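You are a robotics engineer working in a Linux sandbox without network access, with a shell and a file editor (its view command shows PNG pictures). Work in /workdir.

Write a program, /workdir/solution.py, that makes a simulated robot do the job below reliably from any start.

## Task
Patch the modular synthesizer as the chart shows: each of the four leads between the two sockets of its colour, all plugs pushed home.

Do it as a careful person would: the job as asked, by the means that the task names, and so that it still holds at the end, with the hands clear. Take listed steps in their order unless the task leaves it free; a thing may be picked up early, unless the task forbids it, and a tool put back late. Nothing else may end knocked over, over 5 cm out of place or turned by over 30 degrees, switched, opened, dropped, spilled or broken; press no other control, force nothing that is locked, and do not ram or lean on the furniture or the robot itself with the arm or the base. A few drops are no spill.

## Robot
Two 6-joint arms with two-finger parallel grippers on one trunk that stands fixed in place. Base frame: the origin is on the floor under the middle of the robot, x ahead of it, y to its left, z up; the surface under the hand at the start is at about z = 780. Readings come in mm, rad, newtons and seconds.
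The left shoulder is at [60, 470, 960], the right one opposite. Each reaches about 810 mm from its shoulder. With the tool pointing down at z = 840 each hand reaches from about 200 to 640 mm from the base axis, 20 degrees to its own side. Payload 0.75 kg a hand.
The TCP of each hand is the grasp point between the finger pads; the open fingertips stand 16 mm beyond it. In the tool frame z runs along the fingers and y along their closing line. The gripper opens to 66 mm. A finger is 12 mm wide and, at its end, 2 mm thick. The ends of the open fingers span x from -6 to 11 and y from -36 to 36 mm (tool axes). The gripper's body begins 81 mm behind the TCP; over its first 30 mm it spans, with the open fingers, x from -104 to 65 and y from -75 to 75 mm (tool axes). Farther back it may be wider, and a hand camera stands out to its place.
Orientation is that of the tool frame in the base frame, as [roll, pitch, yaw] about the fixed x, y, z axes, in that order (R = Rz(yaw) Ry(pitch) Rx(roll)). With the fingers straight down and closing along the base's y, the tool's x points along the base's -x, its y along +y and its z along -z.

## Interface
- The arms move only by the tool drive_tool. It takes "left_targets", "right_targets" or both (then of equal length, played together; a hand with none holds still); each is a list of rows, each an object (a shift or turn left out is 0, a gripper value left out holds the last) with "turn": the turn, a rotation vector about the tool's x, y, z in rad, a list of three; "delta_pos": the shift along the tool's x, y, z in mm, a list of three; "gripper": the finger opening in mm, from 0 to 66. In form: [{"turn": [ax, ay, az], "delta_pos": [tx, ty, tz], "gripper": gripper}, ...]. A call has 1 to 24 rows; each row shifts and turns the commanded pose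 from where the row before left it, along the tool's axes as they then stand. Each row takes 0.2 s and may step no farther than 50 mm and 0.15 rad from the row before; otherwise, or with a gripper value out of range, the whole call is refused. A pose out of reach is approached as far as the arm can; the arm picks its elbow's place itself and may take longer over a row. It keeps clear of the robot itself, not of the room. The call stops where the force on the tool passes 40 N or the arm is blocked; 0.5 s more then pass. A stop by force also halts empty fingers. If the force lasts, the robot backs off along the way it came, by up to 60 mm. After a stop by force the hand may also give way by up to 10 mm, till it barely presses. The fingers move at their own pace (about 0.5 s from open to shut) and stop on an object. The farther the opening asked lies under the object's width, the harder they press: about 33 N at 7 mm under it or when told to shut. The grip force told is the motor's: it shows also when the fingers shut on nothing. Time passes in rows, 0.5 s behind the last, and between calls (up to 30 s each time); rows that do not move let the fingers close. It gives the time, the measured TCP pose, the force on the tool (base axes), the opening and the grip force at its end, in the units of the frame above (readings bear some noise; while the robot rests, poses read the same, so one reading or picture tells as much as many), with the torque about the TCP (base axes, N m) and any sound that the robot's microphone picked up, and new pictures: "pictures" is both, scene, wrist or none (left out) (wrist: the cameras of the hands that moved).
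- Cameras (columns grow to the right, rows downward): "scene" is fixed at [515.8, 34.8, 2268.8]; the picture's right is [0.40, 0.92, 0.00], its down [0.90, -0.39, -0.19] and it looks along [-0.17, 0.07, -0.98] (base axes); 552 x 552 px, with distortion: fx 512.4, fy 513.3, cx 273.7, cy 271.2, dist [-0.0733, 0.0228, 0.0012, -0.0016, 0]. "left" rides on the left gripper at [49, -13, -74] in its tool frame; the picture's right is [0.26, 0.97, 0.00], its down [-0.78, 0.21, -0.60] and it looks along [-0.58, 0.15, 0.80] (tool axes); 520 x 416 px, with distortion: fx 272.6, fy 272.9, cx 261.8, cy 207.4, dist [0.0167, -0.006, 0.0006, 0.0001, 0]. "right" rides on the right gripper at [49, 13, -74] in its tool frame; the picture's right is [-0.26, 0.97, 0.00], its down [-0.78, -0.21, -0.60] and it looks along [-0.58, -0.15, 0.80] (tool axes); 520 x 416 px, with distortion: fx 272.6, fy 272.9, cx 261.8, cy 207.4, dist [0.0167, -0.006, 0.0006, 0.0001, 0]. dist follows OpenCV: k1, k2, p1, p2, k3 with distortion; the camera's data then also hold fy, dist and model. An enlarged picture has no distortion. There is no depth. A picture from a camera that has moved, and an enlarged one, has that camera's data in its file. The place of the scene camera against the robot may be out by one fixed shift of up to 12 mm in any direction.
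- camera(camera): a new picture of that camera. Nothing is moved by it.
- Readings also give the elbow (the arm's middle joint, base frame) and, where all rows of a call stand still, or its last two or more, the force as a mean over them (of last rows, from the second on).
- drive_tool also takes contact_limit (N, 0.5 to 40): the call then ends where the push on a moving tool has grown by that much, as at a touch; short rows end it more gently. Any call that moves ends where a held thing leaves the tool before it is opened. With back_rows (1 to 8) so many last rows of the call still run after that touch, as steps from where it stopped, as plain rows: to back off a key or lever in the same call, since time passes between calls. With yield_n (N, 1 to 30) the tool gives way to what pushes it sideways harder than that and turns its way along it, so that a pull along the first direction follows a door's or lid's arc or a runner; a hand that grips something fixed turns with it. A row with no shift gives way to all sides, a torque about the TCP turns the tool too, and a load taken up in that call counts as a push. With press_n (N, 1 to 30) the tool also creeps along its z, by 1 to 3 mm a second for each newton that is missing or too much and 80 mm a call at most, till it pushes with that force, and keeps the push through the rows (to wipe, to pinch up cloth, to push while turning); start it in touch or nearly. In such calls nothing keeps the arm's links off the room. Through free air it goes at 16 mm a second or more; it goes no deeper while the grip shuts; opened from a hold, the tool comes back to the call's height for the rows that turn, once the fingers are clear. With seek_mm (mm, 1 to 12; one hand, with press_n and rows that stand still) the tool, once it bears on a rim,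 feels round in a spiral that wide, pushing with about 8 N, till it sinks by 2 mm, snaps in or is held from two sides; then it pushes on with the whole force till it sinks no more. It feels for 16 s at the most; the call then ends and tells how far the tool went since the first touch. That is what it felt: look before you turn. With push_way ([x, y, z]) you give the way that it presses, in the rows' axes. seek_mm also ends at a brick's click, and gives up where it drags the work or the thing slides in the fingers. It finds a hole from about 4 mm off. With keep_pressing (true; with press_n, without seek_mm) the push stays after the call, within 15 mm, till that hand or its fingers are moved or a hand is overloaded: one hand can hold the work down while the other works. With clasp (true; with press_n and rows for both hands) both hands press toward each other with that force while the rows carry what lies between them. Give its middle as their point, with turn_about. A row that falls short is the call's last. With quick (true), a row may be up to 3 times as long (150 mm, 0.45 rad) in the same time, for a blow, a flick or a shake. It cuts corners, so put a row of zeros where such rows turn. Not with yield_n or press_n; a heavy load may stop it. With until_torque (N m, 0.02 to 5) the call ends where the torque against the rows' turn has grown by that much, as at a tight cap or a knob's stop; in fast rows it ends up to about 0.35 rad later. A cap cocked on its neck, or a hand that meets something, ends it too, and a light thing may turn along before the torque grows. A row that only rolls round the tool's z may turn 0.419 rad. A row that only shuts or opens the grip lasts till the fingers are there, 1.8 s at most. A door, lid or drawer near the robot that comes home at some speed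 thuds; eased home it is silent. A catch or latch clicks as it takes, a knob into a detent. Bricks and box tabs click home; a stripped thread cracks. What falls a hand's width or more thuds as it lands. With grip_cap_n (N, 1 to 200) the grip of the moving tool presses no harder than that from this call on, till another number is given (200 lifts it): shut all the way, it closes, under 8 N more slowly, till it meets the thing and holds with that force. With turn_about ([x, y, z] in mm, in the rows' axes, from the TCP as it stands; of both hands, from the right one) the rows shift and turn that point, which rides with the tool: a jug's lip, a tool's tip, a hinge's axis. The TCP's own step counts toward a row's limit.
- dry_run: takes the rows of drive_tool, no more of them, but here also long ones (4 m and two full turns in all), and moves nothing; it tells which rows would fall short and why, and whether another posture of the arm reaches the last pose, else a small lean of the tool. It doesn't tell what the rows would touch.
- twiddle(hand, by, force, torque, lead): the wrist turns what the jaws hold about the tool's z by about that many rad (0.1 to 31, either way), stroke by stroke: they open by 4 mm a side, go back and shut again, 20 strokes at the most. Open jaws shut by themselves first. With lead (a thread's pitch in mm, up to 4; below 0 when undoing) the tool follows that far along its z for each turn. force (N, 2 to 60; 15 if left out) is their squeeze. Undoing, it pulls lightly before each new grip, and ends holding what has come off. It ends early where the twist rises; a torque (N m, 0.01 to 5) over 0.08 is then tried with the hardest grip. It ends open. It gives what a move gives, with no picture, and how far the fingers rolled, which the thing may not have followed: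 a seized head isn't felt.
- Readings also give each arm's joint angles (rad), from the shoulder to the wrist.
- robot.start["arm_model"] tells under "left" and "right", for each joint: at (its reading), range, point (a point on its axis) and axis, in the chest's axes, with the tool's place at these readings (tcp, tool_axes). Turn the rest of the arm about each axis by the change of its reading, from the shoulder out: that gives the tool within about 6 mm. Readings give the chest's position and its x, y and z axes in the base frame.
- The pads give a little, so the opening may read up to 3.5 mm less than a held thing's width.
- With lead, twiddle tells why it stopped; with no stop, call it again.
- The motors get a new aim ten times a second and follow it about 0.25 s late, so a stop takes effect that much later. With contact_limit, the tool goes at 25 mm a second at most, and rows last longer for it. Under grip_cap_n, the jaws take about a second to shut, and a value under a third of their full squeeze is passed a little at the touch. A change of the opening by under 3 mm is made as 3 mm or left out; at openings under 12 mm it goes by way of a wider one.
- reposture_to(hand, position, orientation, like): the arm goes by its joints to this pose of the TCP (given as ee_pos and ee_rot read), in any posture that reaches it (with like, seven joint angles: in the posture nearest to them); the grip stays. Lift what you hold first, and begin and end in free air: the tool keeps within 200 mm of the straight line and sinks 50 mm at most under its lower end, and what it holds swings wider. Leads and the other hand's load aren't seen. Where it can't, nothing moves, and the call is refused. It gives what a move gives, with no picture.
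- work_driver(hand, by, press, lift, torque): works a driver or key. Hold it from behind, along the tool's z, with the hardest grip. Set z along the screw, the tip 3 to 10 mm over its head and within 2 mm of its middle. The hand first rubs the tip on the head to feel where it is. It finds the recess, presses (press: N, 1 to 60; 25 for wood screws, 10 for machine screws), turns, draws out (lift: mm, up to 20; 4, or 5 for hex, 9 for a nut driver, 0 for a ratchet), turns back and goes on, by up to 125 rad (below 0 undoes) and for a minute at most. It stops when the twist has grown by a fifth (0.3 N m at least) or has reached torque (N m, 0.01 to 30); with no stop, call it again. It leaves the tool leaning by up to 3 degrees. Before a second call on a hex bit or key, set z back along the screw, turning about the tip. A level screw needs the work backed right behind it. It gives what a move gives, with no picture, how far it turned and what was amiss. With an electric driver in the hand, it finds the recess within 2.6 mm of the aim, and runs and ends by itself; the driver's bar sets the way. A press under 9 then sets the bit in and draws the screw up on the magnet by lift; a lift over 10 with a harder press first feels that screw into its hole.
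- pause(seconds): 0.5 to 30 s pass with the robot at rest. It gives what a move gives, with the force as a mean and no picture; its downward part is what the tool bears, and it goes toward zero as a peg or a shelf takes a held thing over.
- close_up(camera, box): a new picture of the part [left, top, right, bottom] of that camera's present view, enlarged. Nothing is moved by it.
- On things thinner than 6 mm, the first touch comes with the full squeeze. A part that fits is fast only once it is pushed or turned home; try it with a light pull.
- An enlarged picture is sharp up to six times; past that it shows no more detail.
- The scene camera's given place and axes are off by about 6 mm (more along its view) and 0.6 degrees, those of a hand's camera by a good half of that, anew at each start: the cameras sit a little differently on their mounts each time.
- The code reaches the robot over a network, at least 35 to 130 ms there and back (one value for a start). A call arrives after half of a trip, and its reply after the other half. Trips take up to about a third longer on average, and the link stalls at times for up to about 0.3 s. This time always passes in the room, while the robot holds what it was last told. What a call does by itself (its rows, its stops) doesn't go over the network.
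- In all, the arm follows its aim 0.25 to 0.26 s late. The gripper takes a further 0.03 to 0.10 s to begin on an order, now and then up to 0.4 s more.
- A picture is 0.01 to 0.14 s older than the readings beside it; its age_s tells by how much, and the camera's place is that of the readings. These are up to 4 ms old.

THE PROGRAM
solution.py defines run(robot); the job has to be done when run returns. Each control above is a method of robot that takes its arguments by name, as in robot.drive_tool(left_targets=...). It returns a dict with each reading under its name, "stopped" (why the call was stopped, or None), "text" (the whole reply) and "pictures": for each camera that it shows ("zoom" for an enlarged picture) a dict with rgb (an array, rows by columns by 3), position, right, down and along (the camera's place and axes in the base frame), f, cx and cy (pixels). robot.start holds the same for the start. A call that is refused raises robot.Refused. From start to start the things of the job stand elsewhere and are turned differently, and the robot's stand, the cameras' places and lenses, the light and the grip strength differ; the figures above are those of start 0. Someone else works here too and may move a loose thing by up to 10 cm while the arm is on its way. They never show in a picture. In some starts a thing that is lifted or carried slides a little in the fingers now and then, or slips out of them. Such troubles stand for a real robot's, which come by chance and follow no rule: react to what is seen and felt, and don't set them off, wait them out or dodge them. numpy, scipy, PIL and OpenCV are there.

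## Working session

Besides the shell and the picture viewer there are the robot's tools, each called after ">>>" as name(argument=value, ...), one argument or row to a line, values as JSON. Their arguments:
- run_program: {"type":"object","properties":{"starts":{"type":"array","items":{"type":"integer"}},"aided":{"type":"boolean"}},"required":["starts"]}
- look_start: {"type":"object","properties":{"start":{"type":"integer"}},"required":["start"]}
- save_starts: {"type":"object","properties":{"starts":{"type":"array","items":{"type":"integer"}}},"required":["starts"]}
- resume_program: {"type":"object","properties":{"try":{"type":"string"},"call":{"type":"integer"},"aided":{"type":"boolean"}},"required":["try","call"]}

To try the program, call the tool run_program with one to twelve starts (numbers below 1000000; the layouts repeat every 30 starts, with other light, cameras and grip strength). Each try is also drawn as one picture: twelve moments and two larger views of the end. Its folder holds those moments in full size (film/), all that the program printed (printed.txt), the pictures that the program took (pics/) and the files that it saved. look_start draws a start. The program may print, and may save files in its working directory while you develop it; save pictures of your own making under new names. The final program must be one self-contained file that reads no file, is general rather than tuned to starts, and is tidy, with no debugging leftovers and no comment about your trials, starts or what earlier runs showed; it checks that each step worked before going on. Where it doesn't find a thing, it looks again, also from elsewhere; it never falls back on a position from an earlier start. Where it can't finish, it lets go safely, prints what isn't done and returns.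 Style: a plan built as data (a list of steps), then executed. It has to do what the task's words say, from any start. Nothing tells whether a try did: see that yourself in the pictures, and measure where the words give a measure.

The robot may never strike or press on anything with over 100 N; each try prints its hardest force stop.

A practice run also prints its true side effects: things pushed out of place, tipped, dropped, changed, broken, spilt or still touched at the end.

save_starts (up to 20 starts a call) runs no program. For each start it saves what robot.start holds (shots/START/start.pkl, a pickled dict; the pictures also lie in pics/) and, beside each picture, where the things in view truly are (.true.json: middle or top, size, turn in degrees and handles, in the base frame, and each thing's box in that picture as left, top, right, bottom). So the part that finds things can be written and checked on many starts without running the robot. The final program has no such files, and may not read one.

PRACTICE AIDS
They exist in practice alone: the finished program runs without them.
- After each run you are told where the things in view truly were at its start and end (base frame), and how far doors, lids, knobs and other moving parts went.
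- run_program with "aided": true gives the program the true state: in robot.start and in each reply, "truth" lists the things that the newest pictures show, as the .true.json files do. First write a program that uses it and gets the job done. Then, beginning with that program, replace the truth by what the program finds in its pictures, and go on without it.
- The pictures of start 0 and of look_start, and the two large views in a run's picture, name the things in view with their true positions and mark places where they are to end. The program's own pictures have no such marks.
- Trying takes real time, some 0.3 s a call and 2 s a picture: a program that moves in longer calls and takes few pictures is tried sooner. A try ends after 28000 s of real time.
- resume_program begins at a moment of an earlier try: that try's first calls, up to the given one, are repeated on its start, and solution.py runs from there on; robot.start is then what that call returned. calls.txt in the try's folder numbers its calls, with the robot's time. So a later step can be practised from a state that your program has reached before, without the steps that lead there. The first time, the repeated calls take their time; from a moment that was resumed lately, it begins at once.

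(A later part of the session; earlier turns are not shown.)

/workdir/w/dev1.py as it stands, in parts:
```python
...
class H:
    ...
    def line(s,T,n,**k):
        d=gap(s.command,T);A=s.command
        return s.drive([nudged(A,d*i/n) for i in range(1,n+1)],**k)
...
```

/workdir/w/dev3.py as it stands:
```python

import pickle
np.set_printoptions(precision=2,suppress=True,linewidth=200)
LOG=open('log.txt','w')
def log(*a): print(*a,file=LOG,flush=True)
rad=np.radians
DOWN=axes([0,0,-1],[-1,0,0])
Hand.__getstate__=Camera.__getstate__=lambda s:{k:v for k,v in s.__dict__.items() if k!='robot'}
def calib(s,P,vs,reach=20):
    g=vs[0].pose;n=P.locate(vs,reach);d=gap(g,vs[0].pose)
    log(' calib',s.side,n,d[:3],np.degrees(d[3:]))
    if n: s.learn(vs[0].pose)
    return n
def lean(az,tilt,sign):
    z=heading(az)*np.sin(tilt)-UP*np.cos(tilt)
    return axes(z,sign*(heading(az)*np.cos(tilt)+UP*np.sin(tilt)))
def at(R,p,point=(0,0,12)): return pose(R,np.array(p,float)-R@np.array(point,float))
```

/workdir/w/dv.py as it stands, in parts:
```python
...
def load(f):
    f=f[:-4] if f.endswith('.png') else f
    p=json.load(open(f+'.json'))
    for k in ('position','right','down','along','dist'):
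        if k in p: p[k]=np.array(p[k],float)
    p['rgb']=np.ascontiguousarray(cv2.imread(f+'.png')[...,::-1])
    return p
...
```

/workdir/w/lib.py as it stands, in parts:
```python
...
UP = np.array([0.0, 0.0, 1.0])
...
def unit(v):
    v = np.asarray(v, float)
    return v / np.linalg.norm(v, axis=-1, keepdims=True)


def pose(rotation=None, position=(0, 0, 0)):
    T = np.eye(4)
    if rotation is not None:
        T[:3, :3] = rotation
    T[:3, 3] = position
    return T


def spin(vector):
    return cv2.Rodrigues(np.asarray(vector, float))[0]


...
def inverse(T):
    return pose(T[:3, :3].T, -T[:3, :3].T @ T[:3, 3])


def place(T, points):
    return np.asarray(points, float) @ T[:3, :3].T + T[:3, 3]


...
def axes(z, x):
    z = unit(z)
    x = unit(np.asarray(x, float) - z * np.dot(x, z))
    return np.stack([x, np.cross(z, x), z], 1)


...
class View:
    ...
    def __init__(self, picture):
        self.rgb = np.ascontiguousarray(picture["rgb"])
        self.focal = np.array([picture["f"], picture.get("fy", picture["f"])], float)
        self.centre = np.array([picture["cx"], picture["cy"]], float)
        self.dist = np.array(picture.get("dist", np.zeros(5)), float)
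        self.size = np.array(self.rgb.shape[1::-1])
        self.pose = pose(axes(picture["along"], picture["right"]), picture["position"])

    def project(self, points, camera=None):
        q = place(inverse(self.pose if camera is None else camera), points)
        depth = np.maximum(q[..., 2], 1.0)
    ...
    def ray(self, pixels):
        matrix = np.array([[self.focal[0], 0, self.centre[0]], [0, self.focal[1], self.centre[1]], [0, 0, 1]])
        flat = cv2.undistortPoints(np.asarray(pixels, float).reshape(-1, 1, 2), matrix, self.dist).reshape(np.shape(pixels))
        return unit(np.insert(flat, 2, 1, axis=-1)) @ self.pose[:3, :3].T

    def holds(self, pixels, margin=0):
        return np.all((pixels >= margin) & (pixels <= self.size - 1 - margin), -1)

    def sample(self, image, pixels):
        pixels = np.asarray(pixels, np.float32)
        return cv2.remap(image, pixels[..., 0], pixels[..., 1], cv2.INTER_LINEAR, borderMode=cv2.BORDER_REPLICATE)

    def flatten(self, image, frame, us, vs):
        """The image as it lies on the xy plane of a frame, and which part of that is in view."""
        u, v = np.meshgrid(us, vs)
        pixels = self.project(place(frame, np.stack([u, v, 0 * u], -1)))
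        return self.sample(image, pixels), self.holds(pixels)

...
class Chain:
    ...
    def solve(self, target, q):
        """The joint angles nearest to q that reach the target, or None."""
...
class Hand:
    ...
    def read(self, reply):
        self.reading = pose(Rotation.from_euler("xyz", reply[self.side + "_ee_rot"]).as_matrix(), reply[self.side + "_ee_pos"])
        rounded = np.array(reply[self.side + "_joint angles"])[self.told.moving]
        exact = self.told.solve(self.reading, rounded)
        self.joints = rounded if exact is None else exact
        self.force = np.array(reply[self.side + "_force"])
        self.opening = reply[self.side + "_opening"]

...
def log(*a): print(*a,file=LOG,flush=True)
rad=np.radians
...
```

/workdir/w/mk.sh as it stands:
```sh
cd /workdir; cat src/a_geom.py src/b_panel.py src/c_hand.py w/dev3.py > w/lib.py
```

View /workdir/w/a.png

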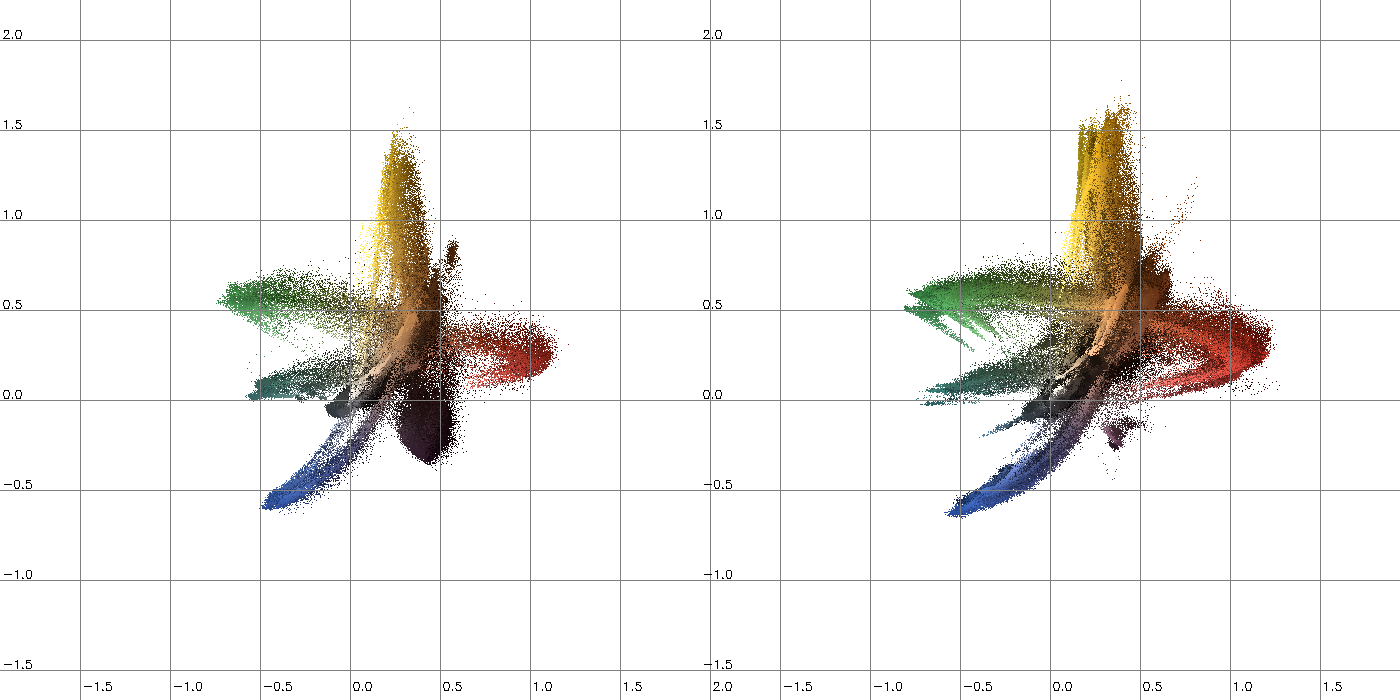

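```bash
cd /tmp; cat > /workdir/w/t4.py <<'EOF'
import sys;sys.path.insert(0,'/workdir/w')
from lib import *
import glob,json
ims=[]
for f in sorted(glob.glob('/workdir/runs/02[34]_*/survey.pkl')):
    S=pickle.load(open(f,'rb'));n=f.split('start')[1].split('/')[0]
    T=[t for j in glob.glob('/workdir/shots/%s/pics/*.true.json'%n) for t in json.load(open(j))['things']]+(S['truth'] or [])
    c=[t for t in T if t['name']=='patch chart'];sy=[t for t in T if t['name']=='modular synthesizer']
    if not c or not sy: continue
    c,sy=c[0],sy[0];off=S['P'].pose[:3,3]-sy['centre'];off[2]=0
    if not ims: print(c)
    dy=np.arctan2(S['P'].pose[1,0],S['P'].pose[0,0])-rad(sy['yaw'])
    ctr=np.array(sy['centre'])+off+spin(UP*dy)@(np.array(c['centre'])-sy['centre'])
    F=pose(spin(UP*(rad(c['yaw'])+dy))@spin([rad(32),0,0]),ctr)
    v=S['chart'][0]
    us=np.arange(-180,180,.6);vs=np.arange(120,-120,-.6)
    im,_=v.flatten(v.rgb,F,us,vs);im=np.ascontiguousarray(im[...,::-1])
    for u in range(-160,161,40): x=int((u+180)/.6);cv2.line(im,(x,0),(x,399),(255,255,0))
    for w in range(-100,101,25): y=int((120-w)/.6);cv2.line(im,(0,y),(599,y),(255,255,0))
    ims.append(im);print(n,np.round(v.pose[:3,3]))
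ims=ims[:4]
cv2.imwrite('/workdir/w/a.png',np.vstack([np.hstack(ims[:2]),np.hstack(ims[2:])]))
EOF
python /workdir/w/t4.py
```

```text
{'name': 'patch chart', 'centre': [371.0, 453.0, 835.0], 'size': [320.0, 175.0, 111.0], 'yaw': -92.0, 'tilt': 0, 'foot_top_z': [780.0, 891.0]}
2 [ 371. -127. 2305.]Traceback (most recent call last):
  File "/workdir/w/t4.py", line 22, in <module>
    cv2.imwrite('/workdir/w/a.png',np.vstack([np.hstack(ims[:2]),np.hstack(ims[2:])]))
                                                                 ~~~~~~~~~^^^^^^^^^
    return _nx.concatenate(arrs, 1, dtype=dtype, casting=casting)
           ~~~~~~~~~~~~~~~^^^^^^^^^^^^^^^^^^^^^^^^^^^^^^^^^^^^^^^
ValueError: need at least one array to concatenate
```

View /workdir/w/a.png

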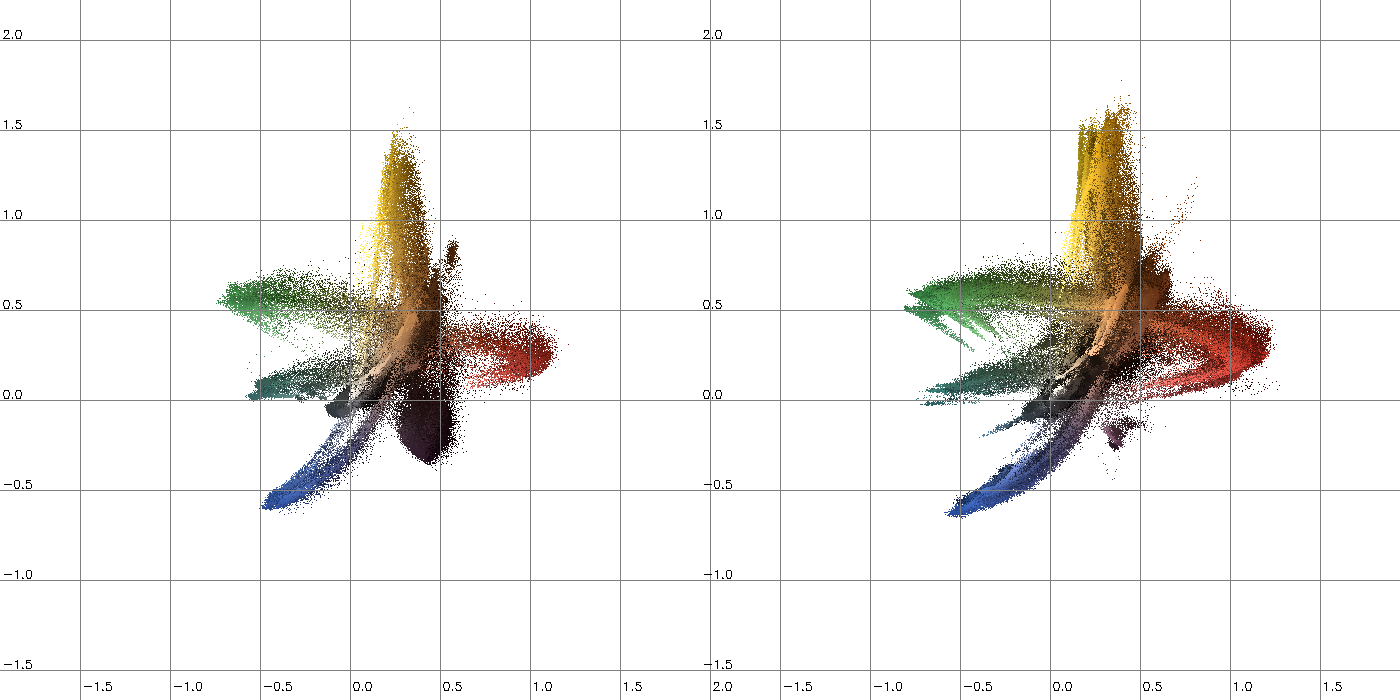

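```bash
cd /tmp; sed -i 's/^ims=ims\[:4\]//; s/^cv2.imwrite.*/cv2.imwrite("\/workdir\/w\/a.png",cv2.resize(ims[0],None,fx=1.6,fy=1.6))/' /workdir/w/t4.py; python /workdir/w/t4.py
```

```text
{'name': 'patch chart', 'centre': [371.0, 453.0, 835.0], 'size': [320.0, 175.0, 111.0], 'yaw': -92.0, 'tilt': 0, 'foot_top_z': [780.0, 891.0]}
2 [ 371. -127. 2305.]
```

View /workdir/w/a.png

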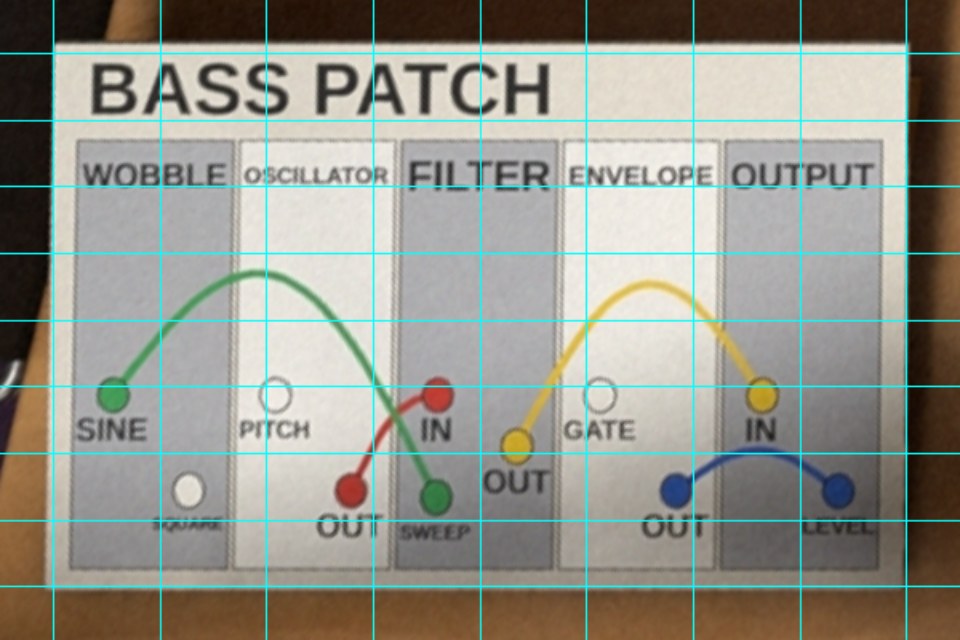

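```bash
cd /workdir; grep -rh -i "reach" runs/0*/log.txt runs/0*/printed.txt | cut -c1-420 | sort | uniq | head -5; cat runs/022_start0/log.txt | cut -c1-200 | tail -24; head -c 600 runs/022_start0/calls.txt
```

```text
left hand would fall short: row 1 (row 1: the arm is stretched; short by 795.0 mm and 0.0 rad; no clear posture reaches the last pose from here)
push21 [  0.8  -0.0 -15.6] [ 4.5  1.6] F [  0.4   1.7  21.2] lag [  2.3  53.2  22.5  40.7 -16.8   0.6] ["left hand out of reach, approached as far as the arm can: row 1 (row 1: the arm would meet the robot's body; short by 5.0 mm and 0.017 rad)"]
push24 [  0.8  -0.1 -15.6] [ 4.4  2.3] F [-1.5  2.8 22.9] lag [  1.6  58.3  28.5  43.4 -20.7   1.1] ["left hand out of reach, approached as far as the arm can: row 1 (row 1: the arm would meet the robot's body; short by 5.0 mm and 0.017 rad)"]
push27 [  0.9  -0.1 -15.6] [ 4.4  1.6] F [-1.4  3.3 23.9] lag [  1.0  61.6  36.2  48.6 -23.2   1.4] ["left hand out of reach, approached as far as the arm can: row 1 (row 1: the arm would meet the robot's body; short by 5.0 mm and 0.017 rad)"]
push30 [  0.9  -0.1 -15.6] [ 4.4  1.6] F [-2.2  3.1 23.1] lag [  2.0  68.0  39.9  53.2 -25.2   0.5] ["left hand out of reach, approached as far as the arm can: row 1 (row 1: the arm would meet the robot's body; short by 4.0 mm and 0.017 rad)"]
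down [-0.5 -0.3  3.7] [ 3.6  0.9] F [-1.3  2.3  0.8] lag [-7.8 10.2 -8.9  6.3 -0.4 -4.9] []
down [ 0.3 -0.2  1.7] [ 1.8 -0.7] F [-1.5  1.5  1.4] lag [-5.3  9.5 -4.5  2.1 -1.1  0.2] []
down [-0.0 -0.9  1.0] [ 0.9 -2.2] F [ 0.1 -0.2  1.3] lag [-0.4 12.9  5.4 -3.3 -1.2  5.0] []
down [ 0.0  0.2 -0.6] [ 0.7  2.2] F [ 0.9 -1.2  1.5] lag [-1.3 12.3  3.9 -0.2  0.5  6.2] []
down [ 0.4  0.0 -3.0] [ 3.5  7.3] F [ 0.8  0.8  2.7] lag [ 0.6 11.2 -0.3  7.2 -3.5  4.6] []
down [ 0.7 -0.3 -3.9] [ 3.6  7.3] F [ 1.5  0.3  4.5] lag [-2.0 15.5  8.7  3.6 -3.9 11.5] []
push3 [ 0.6 -0.3 -4.1] [ 2.6  7.3] F [ 1.2 -1.0  2.8] lag [-0.1 10.7  8.7  9.2 -3.6 13.4] []
push5 [ 0.8  0.0 -4.8] [ 3.0  0.6] F [ 3.0 -2.4  5.0] lag [ 1.6 15.4 10.9 15.2 -4.1  0.0] []
push7 [ 0.8 -0.0 -5.7] [ 1.0  0.5] F [ 2.9 -2.1  5.1] lag [ 4.6 22.6  8.8 17.7 -2.5  1.8] []
push9 [ 0.3  0.3 -9.1] [-1.1  3.9] F [ 3.6 -2.4  6.7] lag [ 7.5 22.3 11.2 20.8 -1.8 -0.5] []
push11 [  0.6   0.1 -10.9] [-1.1  3.8] F [ 2.5 -1.7 12.4] lag [ 5.7 29.5 23.4 13.5 -8.9  6.8] []
push13 [  0.5   0.2 -15.3] [-1.3 10.3] F [ 5.4 -3.3 10.0] lag [  5.1  22.4  27.7  21.7 -10.2   5.1] ['heard: snap']
push15 [  0.8  -0.0 -15.5] [ 6.5  2.4] F [ 0.0 -1.2 17.3] lag [  2.4  35.3  23.8  33.1 -12.6  -1.2] []
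push18 [  0.8   0.0 -15.5] [ 4.4  2.4] F [-0.4  1.2 21.2] lag [  0.2  47.2  15.5  36.3 -14.2  -1.1] []
push21 [  0.8  -0.0 -15.6] [ 4.5  1.6] F [  0.4   1.7  21.2] lag [  2.3  53.2  22.5  40.7 -16.8   0.6] ["left hand out of reach, approached as far as the arm can: row 1 (row 1: the arm would meet the 
push24 [  0.8  -0.1 -15.6] [ 4.4  2.3] F [-1.5  2.8 22.9] lag [  1.6  58.3  28.5  43.4 -20.7   1.1] ["left hand out of reach, approached as far as the arm can: row 1 (row 1: the arm would meet the rob
push27 [  0.9  -0.1 -15.6] [ 4.4  1.6] F [-1.4  3.3 23.9] lag [  1.0  61.6  36.2  48.6 -23.2   1.4] ["left hand out of reach, approached as far as the arm can: row 1 (row 1: the arm would meet the rob
push30 [  0.9  -0.1 -15.6] [ 4.4  1.6] F [-2.2  3.1 23.1] lag [  2.0  68.0  39.9  53.2 -25.2   0.5] ["left hand out of reach, approached as far as the arm can: row 1 (row 1: the arm would meet the rob
relax [  0.5  -0.4 -15.1] [ 4.4  2.3] F [-1.8  3.6 -8.2] lag [-1.8  0.5  1.8 -4.1 -2.7  3.2] []
relax [  0.6  -0.4 -15.1] [ 3.3  3.0] F [-3.1  5.0 -8.2] lag [ 0.1 -0.5  2.2 -4.7 -1.9  3.1] []
1 2.0 s drive_tool
2 4.7 s drive_tool
3 5.1 s camera
4 6.0 s close_up
5 6.1 s close_up
6 10.0 s drive_tool
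7 10.0 s camera
8 13.8 s drive_tool
9 13.8 s camera
10 19.5 s drive_tool
11 20.9 s drive_tool
12 20.9 s camera
13 24.5 s drive_tool
14 24.5 s camera
15 27.3 s drive_tool
16 29.7 s drive_tool
17 29.8 s camera
18 33.4 s drive_tool
19 33.5 s camera
20 39.2 s drive_tool
21 40.1 s drive_tool
22 40.2 s camera
23 43.9 s drive_tool
24 44.0 s camera
25 50.0 s drive_tool
26 51.5 s drive_tool
27 51.6 s camera
28 53.9 s drive_tool
29 54.7 s drive_tool
30 55.5 s drive_tool
31 56.2 s drive_tool
32 57.0
```

```bash
cd /workdir; cat > src/d_plug.py <<'EOF'


# ---------------------------------------------------------------- plugs
# Places on a plug are counted back from the tip of its pin.

COLOURS = ("red", "yellow", "green", "blue")
PIN, MIDDLE, LENGTH = 14.0, 27.0, 51.0
RADIUS = 5.5


def radius_at(places):
    return np.interp(places, (38, 42, LENGTH), (RADIUS, 4.0, 2.8))


def hues(rgb):
    """Red over green and green over blue, as logarithms: shade changes them little."""
    logs = np.log(cv2.GaussianBlur(rgb.astype(np.float32), (0, 0), 0.8) + 8)
    return logs[..., 0] - logs[..., 1], logs[..., 1] - logs[..., 2]


def tint(view, colour):
    """How far each pixel has a lead's colour (up to 1) or lacks it (down to -1)."""
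    a, b = hues(view.rgb)
    tests = {"red": (a - 0.75 * b - 0.3, 3 * b + 0.3),
             "yellow": (b - 1.5 * a - 0.36, 3 * a + 0.1),
             "green": (-a - 0.05, 1.5 * b + 0.2 * a - 0.25),
             "blue": (-b - 0.2, 0.05 - a)}
    return np.clip(np.minimum(*tests[colour]) / 0.25, -1, 1)


def thickness(view, colour, near):
    """How deep each pixel lies inside the colour, or outside it (below 0), in mm at the distance of a point."""
    scale = view.focal[0] / place(inverse(view.pose), near)[2]
    mask = (tint(view, colour) > 0).astype(np.uint8)
    mask = cv2.morphologyEx(mask, cv2.MORPH_CLOSE, np.ones((1 + 2 * int(0.8 * scale),) * 2, np.uint8))
    return (cv2.distanceTransform(mask, cv2.DIST_L2, 5) - cv2.distanceTransform(1 - mask, cv2.DIST_L2, 5)) / scale, scale


def blobs(view, colour, near):
    """Pixels in the middle of patches of a colour that are as thick and as long as a plug."""
    depth, scale = thickness(view, colour, near)
    count, labels, stats, _ = cv2.connectedComponentsWithStats((depth > 3.2).astype(np.uint8))
    found = []
    for k in range(1, count):
        rows, columns = np.nonzero(labels == k)
        weight = depth[rows, columns] - 3.2
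        if 0.6 < weight.max() < 5.5 and stats[k, 2:4].max() < 75 * scale:
            found.append(np.average([columns, rows], axis=1, weights=weight ** 2))
    return found


def outline(middles, ways, eye, spacing):
    """Points on the outlines of plugs as an eye sees them, the outward ways there, their places and their worth."""
    middles, ways = middles[..., None, :], ways[..., None, :]
    sight = unit(middles - eye)
    side = unit(np.cross(ways, sight) + 1e-9)
    facing = np.sum(ways * sight, -1, keepdims=True)
    slant = np.sqrt(1.000001 - facing ** 2)
    ahead = np.cross(ways, side) * np.where(facing > 0, 1, -1)
    along, rim = np.arange(PIN + 2, LENGTH - 1, spacing), np.arange(0.45, 1.3, spacing / 12)
    rear = rim[rim > 0.7]
    places = np.tile(np.r_[along, np.full(len(rim), PIN), np.full(len(rear), 38)], 2)[:, None]
    turn = np.r_[np.full(len(along), np.pi / 2), rim, np.pi - rear]
    turn = np.r_[turn, -turn][:, None]
    points = middles + ways * (MIDDLE - places) + radius_at(places) * (np.cos(turn) * ahead + np.sin(turn) * side)
    outward = unit(np.cos(turn) * np.cross(sight, side) * np.sign(facing + 1e-9) * np.sign(facing + 1e-9)
                   + np.sin(turn) * np.maximum(abs(facing), 1e-3) * side)
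    worth = np.where(places > 38, np.clip(((places - 36) * slant - 2.5) / 2, 0, 1), 1.0)
    worth = np.where(np.cos(turn) < -0.1, np.clip((0.45 - slant) / 0.1, 0, 1), worth)
    return points, outward, places[:, 0], worth[..., 0]


class Plug:
    """A plug's middle, and the way that its pin points."""

    def __init__(self, middle, way):
        self.middle, self.way = np.array(middle, float), unit(way)

    def at(self, places):
        return self.middle + np.multiply.outer(MIDDLE - np.asarray(places, float), self.way)

    def moved(self, T):
        return Plug(place(T, self.middle), T[:3, :3] @ self.way)

    @staticmethod
    def guess(views, colour, middles):
        """The plug that best matches the views, with its middle near one of the given points."""
        fat = sum(view.sample(thickness(view, colour, middles[0])[0], view.project(middles)[None])[0].clip(-8, 5)
                  for view in views)
        middle = middles[np.argmax(fat)]
        k = np.arange(500)
        rise, round_ = 1 - (2 * k + 1) / 500, k * 2.39996
        ways = np.stack([np.sqrt(1 - rise ** 2) * np.cos(round_), np.sqrt(1 - rise ** 2) * np.sin(round_), rise], 1)
        middles = np.concatenate([middle + shift * ways for shift in (-5, -2.5, 0, 2.5, 5)])
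        ways = np.tile(ways, (5, 1))
        score = np.zeros(len(ways))
        for view in views:
            image = tint(view, colour)
            points, outward, _, worth = outline(middles, ways, view.pose[:3, 3], 3)
            step = view.sample(image, view.project(points - 2.2 * outward)) - view.sample(image, view.project(points + 2.5 * outward))
            score += (step * worth).sum(1) / worth.sum(1)
        return Plug(middles[np.argmax(score)], ways[np.argmax(score)])

    def edges(self, view, image, reach, hidden):
        """The outline, how far outside it the picture has the colour's edge, and how sure that is."""
        eye = view.pose[:3, 3]
        points, outward, places, worth = outline(self.middle + view.offset, self.way, eye, 1.25)
        steps = np.arange(-reach - 1, reach + 1.05, 0.1)
        pixels = view.project(points[:, None] + steps[:, None] * outward[:, None])
        sums = np.cumsum(view.sample(image, pixels), 1)
        drop = (2 * sums[:, 10:-10] - sums[:, :-20] - sums[:, 20:]) / 10
        best = drop.argmax(1)
        worth = worth * view.holds(pixels).all(1)
        if hidden is not None:
            worth = worth * ~hidden(eye, points + 0.5 * outward)
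        sure = np.clip(drop.max(1) / 0.7, 0, 1) ** 2 * (best > 0) * (best < drop.shape[1] - 1)
        return outward, places, steps[10 + best] + 0.05, worth, sure

    def fit(self, views, colour, doubt=(6, 0.4), reaches=(4, 3, 2, 1.2, 1.2), hidden=None):
        """The plug fitted to its outlines, and for each view how many points of the outline agree."""
        plug, images = self, [tint(view, colour) for view in views]
        prior = 1 / np.r_[[doubt[0]] * 3, [doubt[1]] * 3, np.concatenate([[view.doubt] * 3 + [0.3] for view in views])]
        unknowns = np.zeros(len(prior))
        for view in views:
            view.offset = np.zeros(3)
        for reach in reaches:
            rows, misses, weights = [], [], []
            for k, (view, image) in enumerate(zip(views, images)):
                outward, places, found, worth, sure = plug.edges(view, image, reach, hidden)
                row = np.zeros((len(found), len(prior)))
                row[:, :3] = row[:, 6 + 4 * k:9 + 4 * k] = outward
                row[:, 3:6] = (outward - np.outer(outward @ plug.way, plug.way)) * (MIDDLE - places)[:, None]
                row[:, 9 + 4 * k] = 1
                rows.append(row)
                misses.append(found - unknowns[9 + 4 * k])
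                weights.append(worth * sure)
            A, b, weight = np.vstack(rows), np.concatenate(misses), np.concatenate(weights)
            step = np.zeros(len(prior))
            for width in np.geomspace(reach, 0.25 + reach / 6, 5):
                w = weight / (1 + ((A @ step - b) / width) ** 2) ** 2 / 0.6 ** 2
                step = np.linalg.solve(A.T @ (A * w[:, None]) + np.diag(prior ** 2), A.T @ (w * b) - prior ** 2 * unknowns)
            unknowns = unknowns + step
            plug = Plug(self.middle + unknowns[:3], self.way + unknowns[3:6])
            for k, view in enumerate(views):
                view.offset = unknowns[6 + 4 * k:9 + 4 * k]
        return plug, [float(np.sum(w * (abs(row @ step - miss) < 0.5))) for row, miss, w in zip(rows, misses, weights)]
EOF
python - <<'EOF'
import re
s=open('/workdir/src/a_geom.py').read()
s=s.replace('''        self.pose = pose(axes(picture["along"], picture["right"]), picture["position"])
''','''        self.pose = pose(axes(picture["along"], picture["right"]), picture["position"])
        # How far things may seem shifted in this view, and how far a fit found them to be.
        self.doubt, self.offset = 1.5, np.zeros(3)
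''')
open('/workdir/src/a_geom.py','w').write(s)
EOF
echo 'cd /workdir; cat src/[a-f]_*.py w/dev3.py > w/lib.py' > w/mk.sh
cat >> w/dev3.py <<'EOF'
def draw(view,plug,size=240,hidden=None,mm=80):
    off=getattr(view,'offset',0)
    pts,out,pl,w=outline(plug.middle+off,plug.way,view.pose[:3,3],1.25)
    c=view.project(plug.middle+off);sc=view.focal[0]/place(inverse(view.pose),plug.middle)[2];k=size/(mm*sc)
    M=np.array([[k,0,size/2-k*c[0]],[0,k,size/2-k*c[1]]]);im=cv2.warpAffine(view.rgb[...,::-1],M,(size,size),flags=cv2.INTER_CUBIC)
    f=lambda p:tuple(int(round(x)) for x in (view.project(p)-c)*k+size/2)
    hid=hidden(view.pose[:3,3],pts+.5*out) if hidden else w*0>0
    for p,o,ww,h in zip(pts,out,w,hid):
        if ww>0: cv2.line(im,f(p),f(p+o*.7),(255,0,255) if h else (255,255,0),1)
    cv2.circle(im,f(plug.at(0)+off),2,(255,255,255),1)
    return im
def sheet(name,ims,cols):
    ims=list(ims)
    while len(ims)%cols: ims.append(ims[0]*0)
    cv2.imwrite(name,np.vstack([np.hstack(ims[k:k+cols]) for k in range(0,len(ims),cols)]))
EOF
sh w/mk.sh
cat > w/t5.py <<'EOF'
import sys;sys.path.insert(0,'/workdir/w')
from lib import *
import glob,time
ims=[]
for f in sorted(glob.glob('/workdir/runs/024_*/survey.pkl')):
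    S=pickle.load(open(f,'rb'));P=S['P']
    for k,side in enumerate(('left','right')):
        sv=S['side'][k];wv=S[side+'leads'];sv.doubt=.5
        for v in wv: v.doubt=2
        for c in (('red','green'),('yellow','blue'))[k]:
            B=blobs(sv,c,P.pose[:3,3]-45*UP);line=f.split('/')[-2]+' '+c+' %d'%len(B)
            for px in B:
                d=sv.ray(px);e=sv.pose[:3,3];mid=e+np.outer((np.arange(783,950,1.5)-e[2])/d[2],d)
                g=Plug.guess([sv]+wv,c,mid);p,n=g.fit([sv]+wv,c)
                if min(n)>8 or n[0]>30:
                    line+=' | z %.1f pitch %.1f n %s'%(p.middle[2],np.degrees(p.way[2]),np.round(n).astype(int))
                    if f.split('/')[-2][-2:] in('t7','14'): ims+=[draw(v,p,180) for v in [sv]+wv]
                else: line+=' x'
            print(line)
sheet('/workdir/w/a.png',ims,9)
EOF
cd /tmp; time python /workdir/w/t5.py
```

```text
024_start14 red 3 x | z 835.2 pitch 50.9 n [48  0 16] | z 785.3 pitch -0.3 n [65 31 32]
024_start14 green 2 | z 785.5 pitch 0.4 n [67 66 71] | z 785.5 pitch 1.0 n [65 66 70]
024_start14 yellow 2 | z 902.4 pitch -53.8 n [51  0  0] | z 782.3 pitch 0.9 n [70 17  0]
024_start14 blue 2 | z 786.3 pitch 0.7 n [71 65 68] | z 786.3 pitch 0.7 n [71 66 66]
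024_start17 red 2 | z 784.1 pitch 0.8 n [66 58 68] | z 784.3 pitch 0.2 n [66 65 70]
024_start17 green 2 | z 784.8 pitch 0.9 n [66 65 66] | z 784.9 pitch 0.7 n [64 65 63]
024_start17 yellow 2 | z 785.6 pitch 0.5 n [68 39 68] | z 785.7 pitch 0.6 n [69 66 69]
024_start17 blue 2 | z 785.9 pitch 0.2 n [67 70 69] | z 786.0 pitch 0.3 n [70 68 69]
024_start2 red 7 | z 778.5 pitch -52.6 n [43  0  0] | z 781.2 pitch 54.6 n [30  0  0] x x x | z 785.2 pitch -0.2 n [70 62 70] | z 785.7 pitch 0.3 n [70 67 67]
024_start2 green 2 | z 786.2 pitch 0.5 n [70 67 66] | z 786.2 pitch 0.4 n [69 68 65]
024_start2 yellow 2 | z 781.6 pitch -36.7 n [67  0  0] | z 784.0 pitch 23.1 n [56  0  0]
024_start2 blue 2 | z 785.3 pitch 0.1 n [68 68 71] | z 785.8 pitch 0.4 n [68 68 69]
024_start4 red 11 x | z 781.2 pitch 21.7 n [33  0  0] x x x x | z 788.1 pitch -17.1 n [70  7 19] x | z 783.9 pitch -0.3 n [67 57 69] x | z 777.7 pitch -56.0 n [41  0  0]
024_start4 green 2 | z 784.6 pitch 0.3 n [66 67 67] | z 784.7 pitch 0.7 n [67 68 66]
024_start4 yellow 2 | z 785.0 pitch -0.1 n [70 67 69] | z 785.2 pitch 0.0 n [70 69 71]
024_start4 blue 2 | z 785.9 pitch 0.7 n [71 69 66] | z 785.9 pitch 0.9 n [71 55 64]
024_start7 red 2 | z 786.0 pitch 0.3 n [68 58 63] | z 786.0 pitch -0.0 n [68 64 70]
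024_start7 green 2 | z 786.5 pitch 0.6 n [65 66 65] | z 786.6 pitch 0.7 n [64 66 65]
024_start7 yellow 2 | z 824.6 pitch -4.1 n [61  0 23] | z 785.3 pitch 0.1 n [63 64 69]
024_start7 blue 2 | z 786.7 pitch 0.7 n [69 65 64] | z 786.6 pitch 0.8 n [70 66 65]
024_start9 red 2 | z 785.1 pitch 0.2 n [69 65 71] | z 785.2 pitch 0.5 n [69 65 70]
024_start9 green 2 | z 785.5 pitch 0.7 n [68 65 63] | z 785.6 pitch 1.0 n [70  0 64]
024_start9 yellow 2 | z 785.4 pitch 1.0 n [69 65 71] | z 785.7 pitch 0.7 n [59 67 69]
024_start9 blue 2 | z 785.8 pitch 0.4 n [68 68 67] | z 785.9 pitch 0.5 n [68 41 65]
real	0m7.074s
user	0m6.424s
sys	0m0.777s
```

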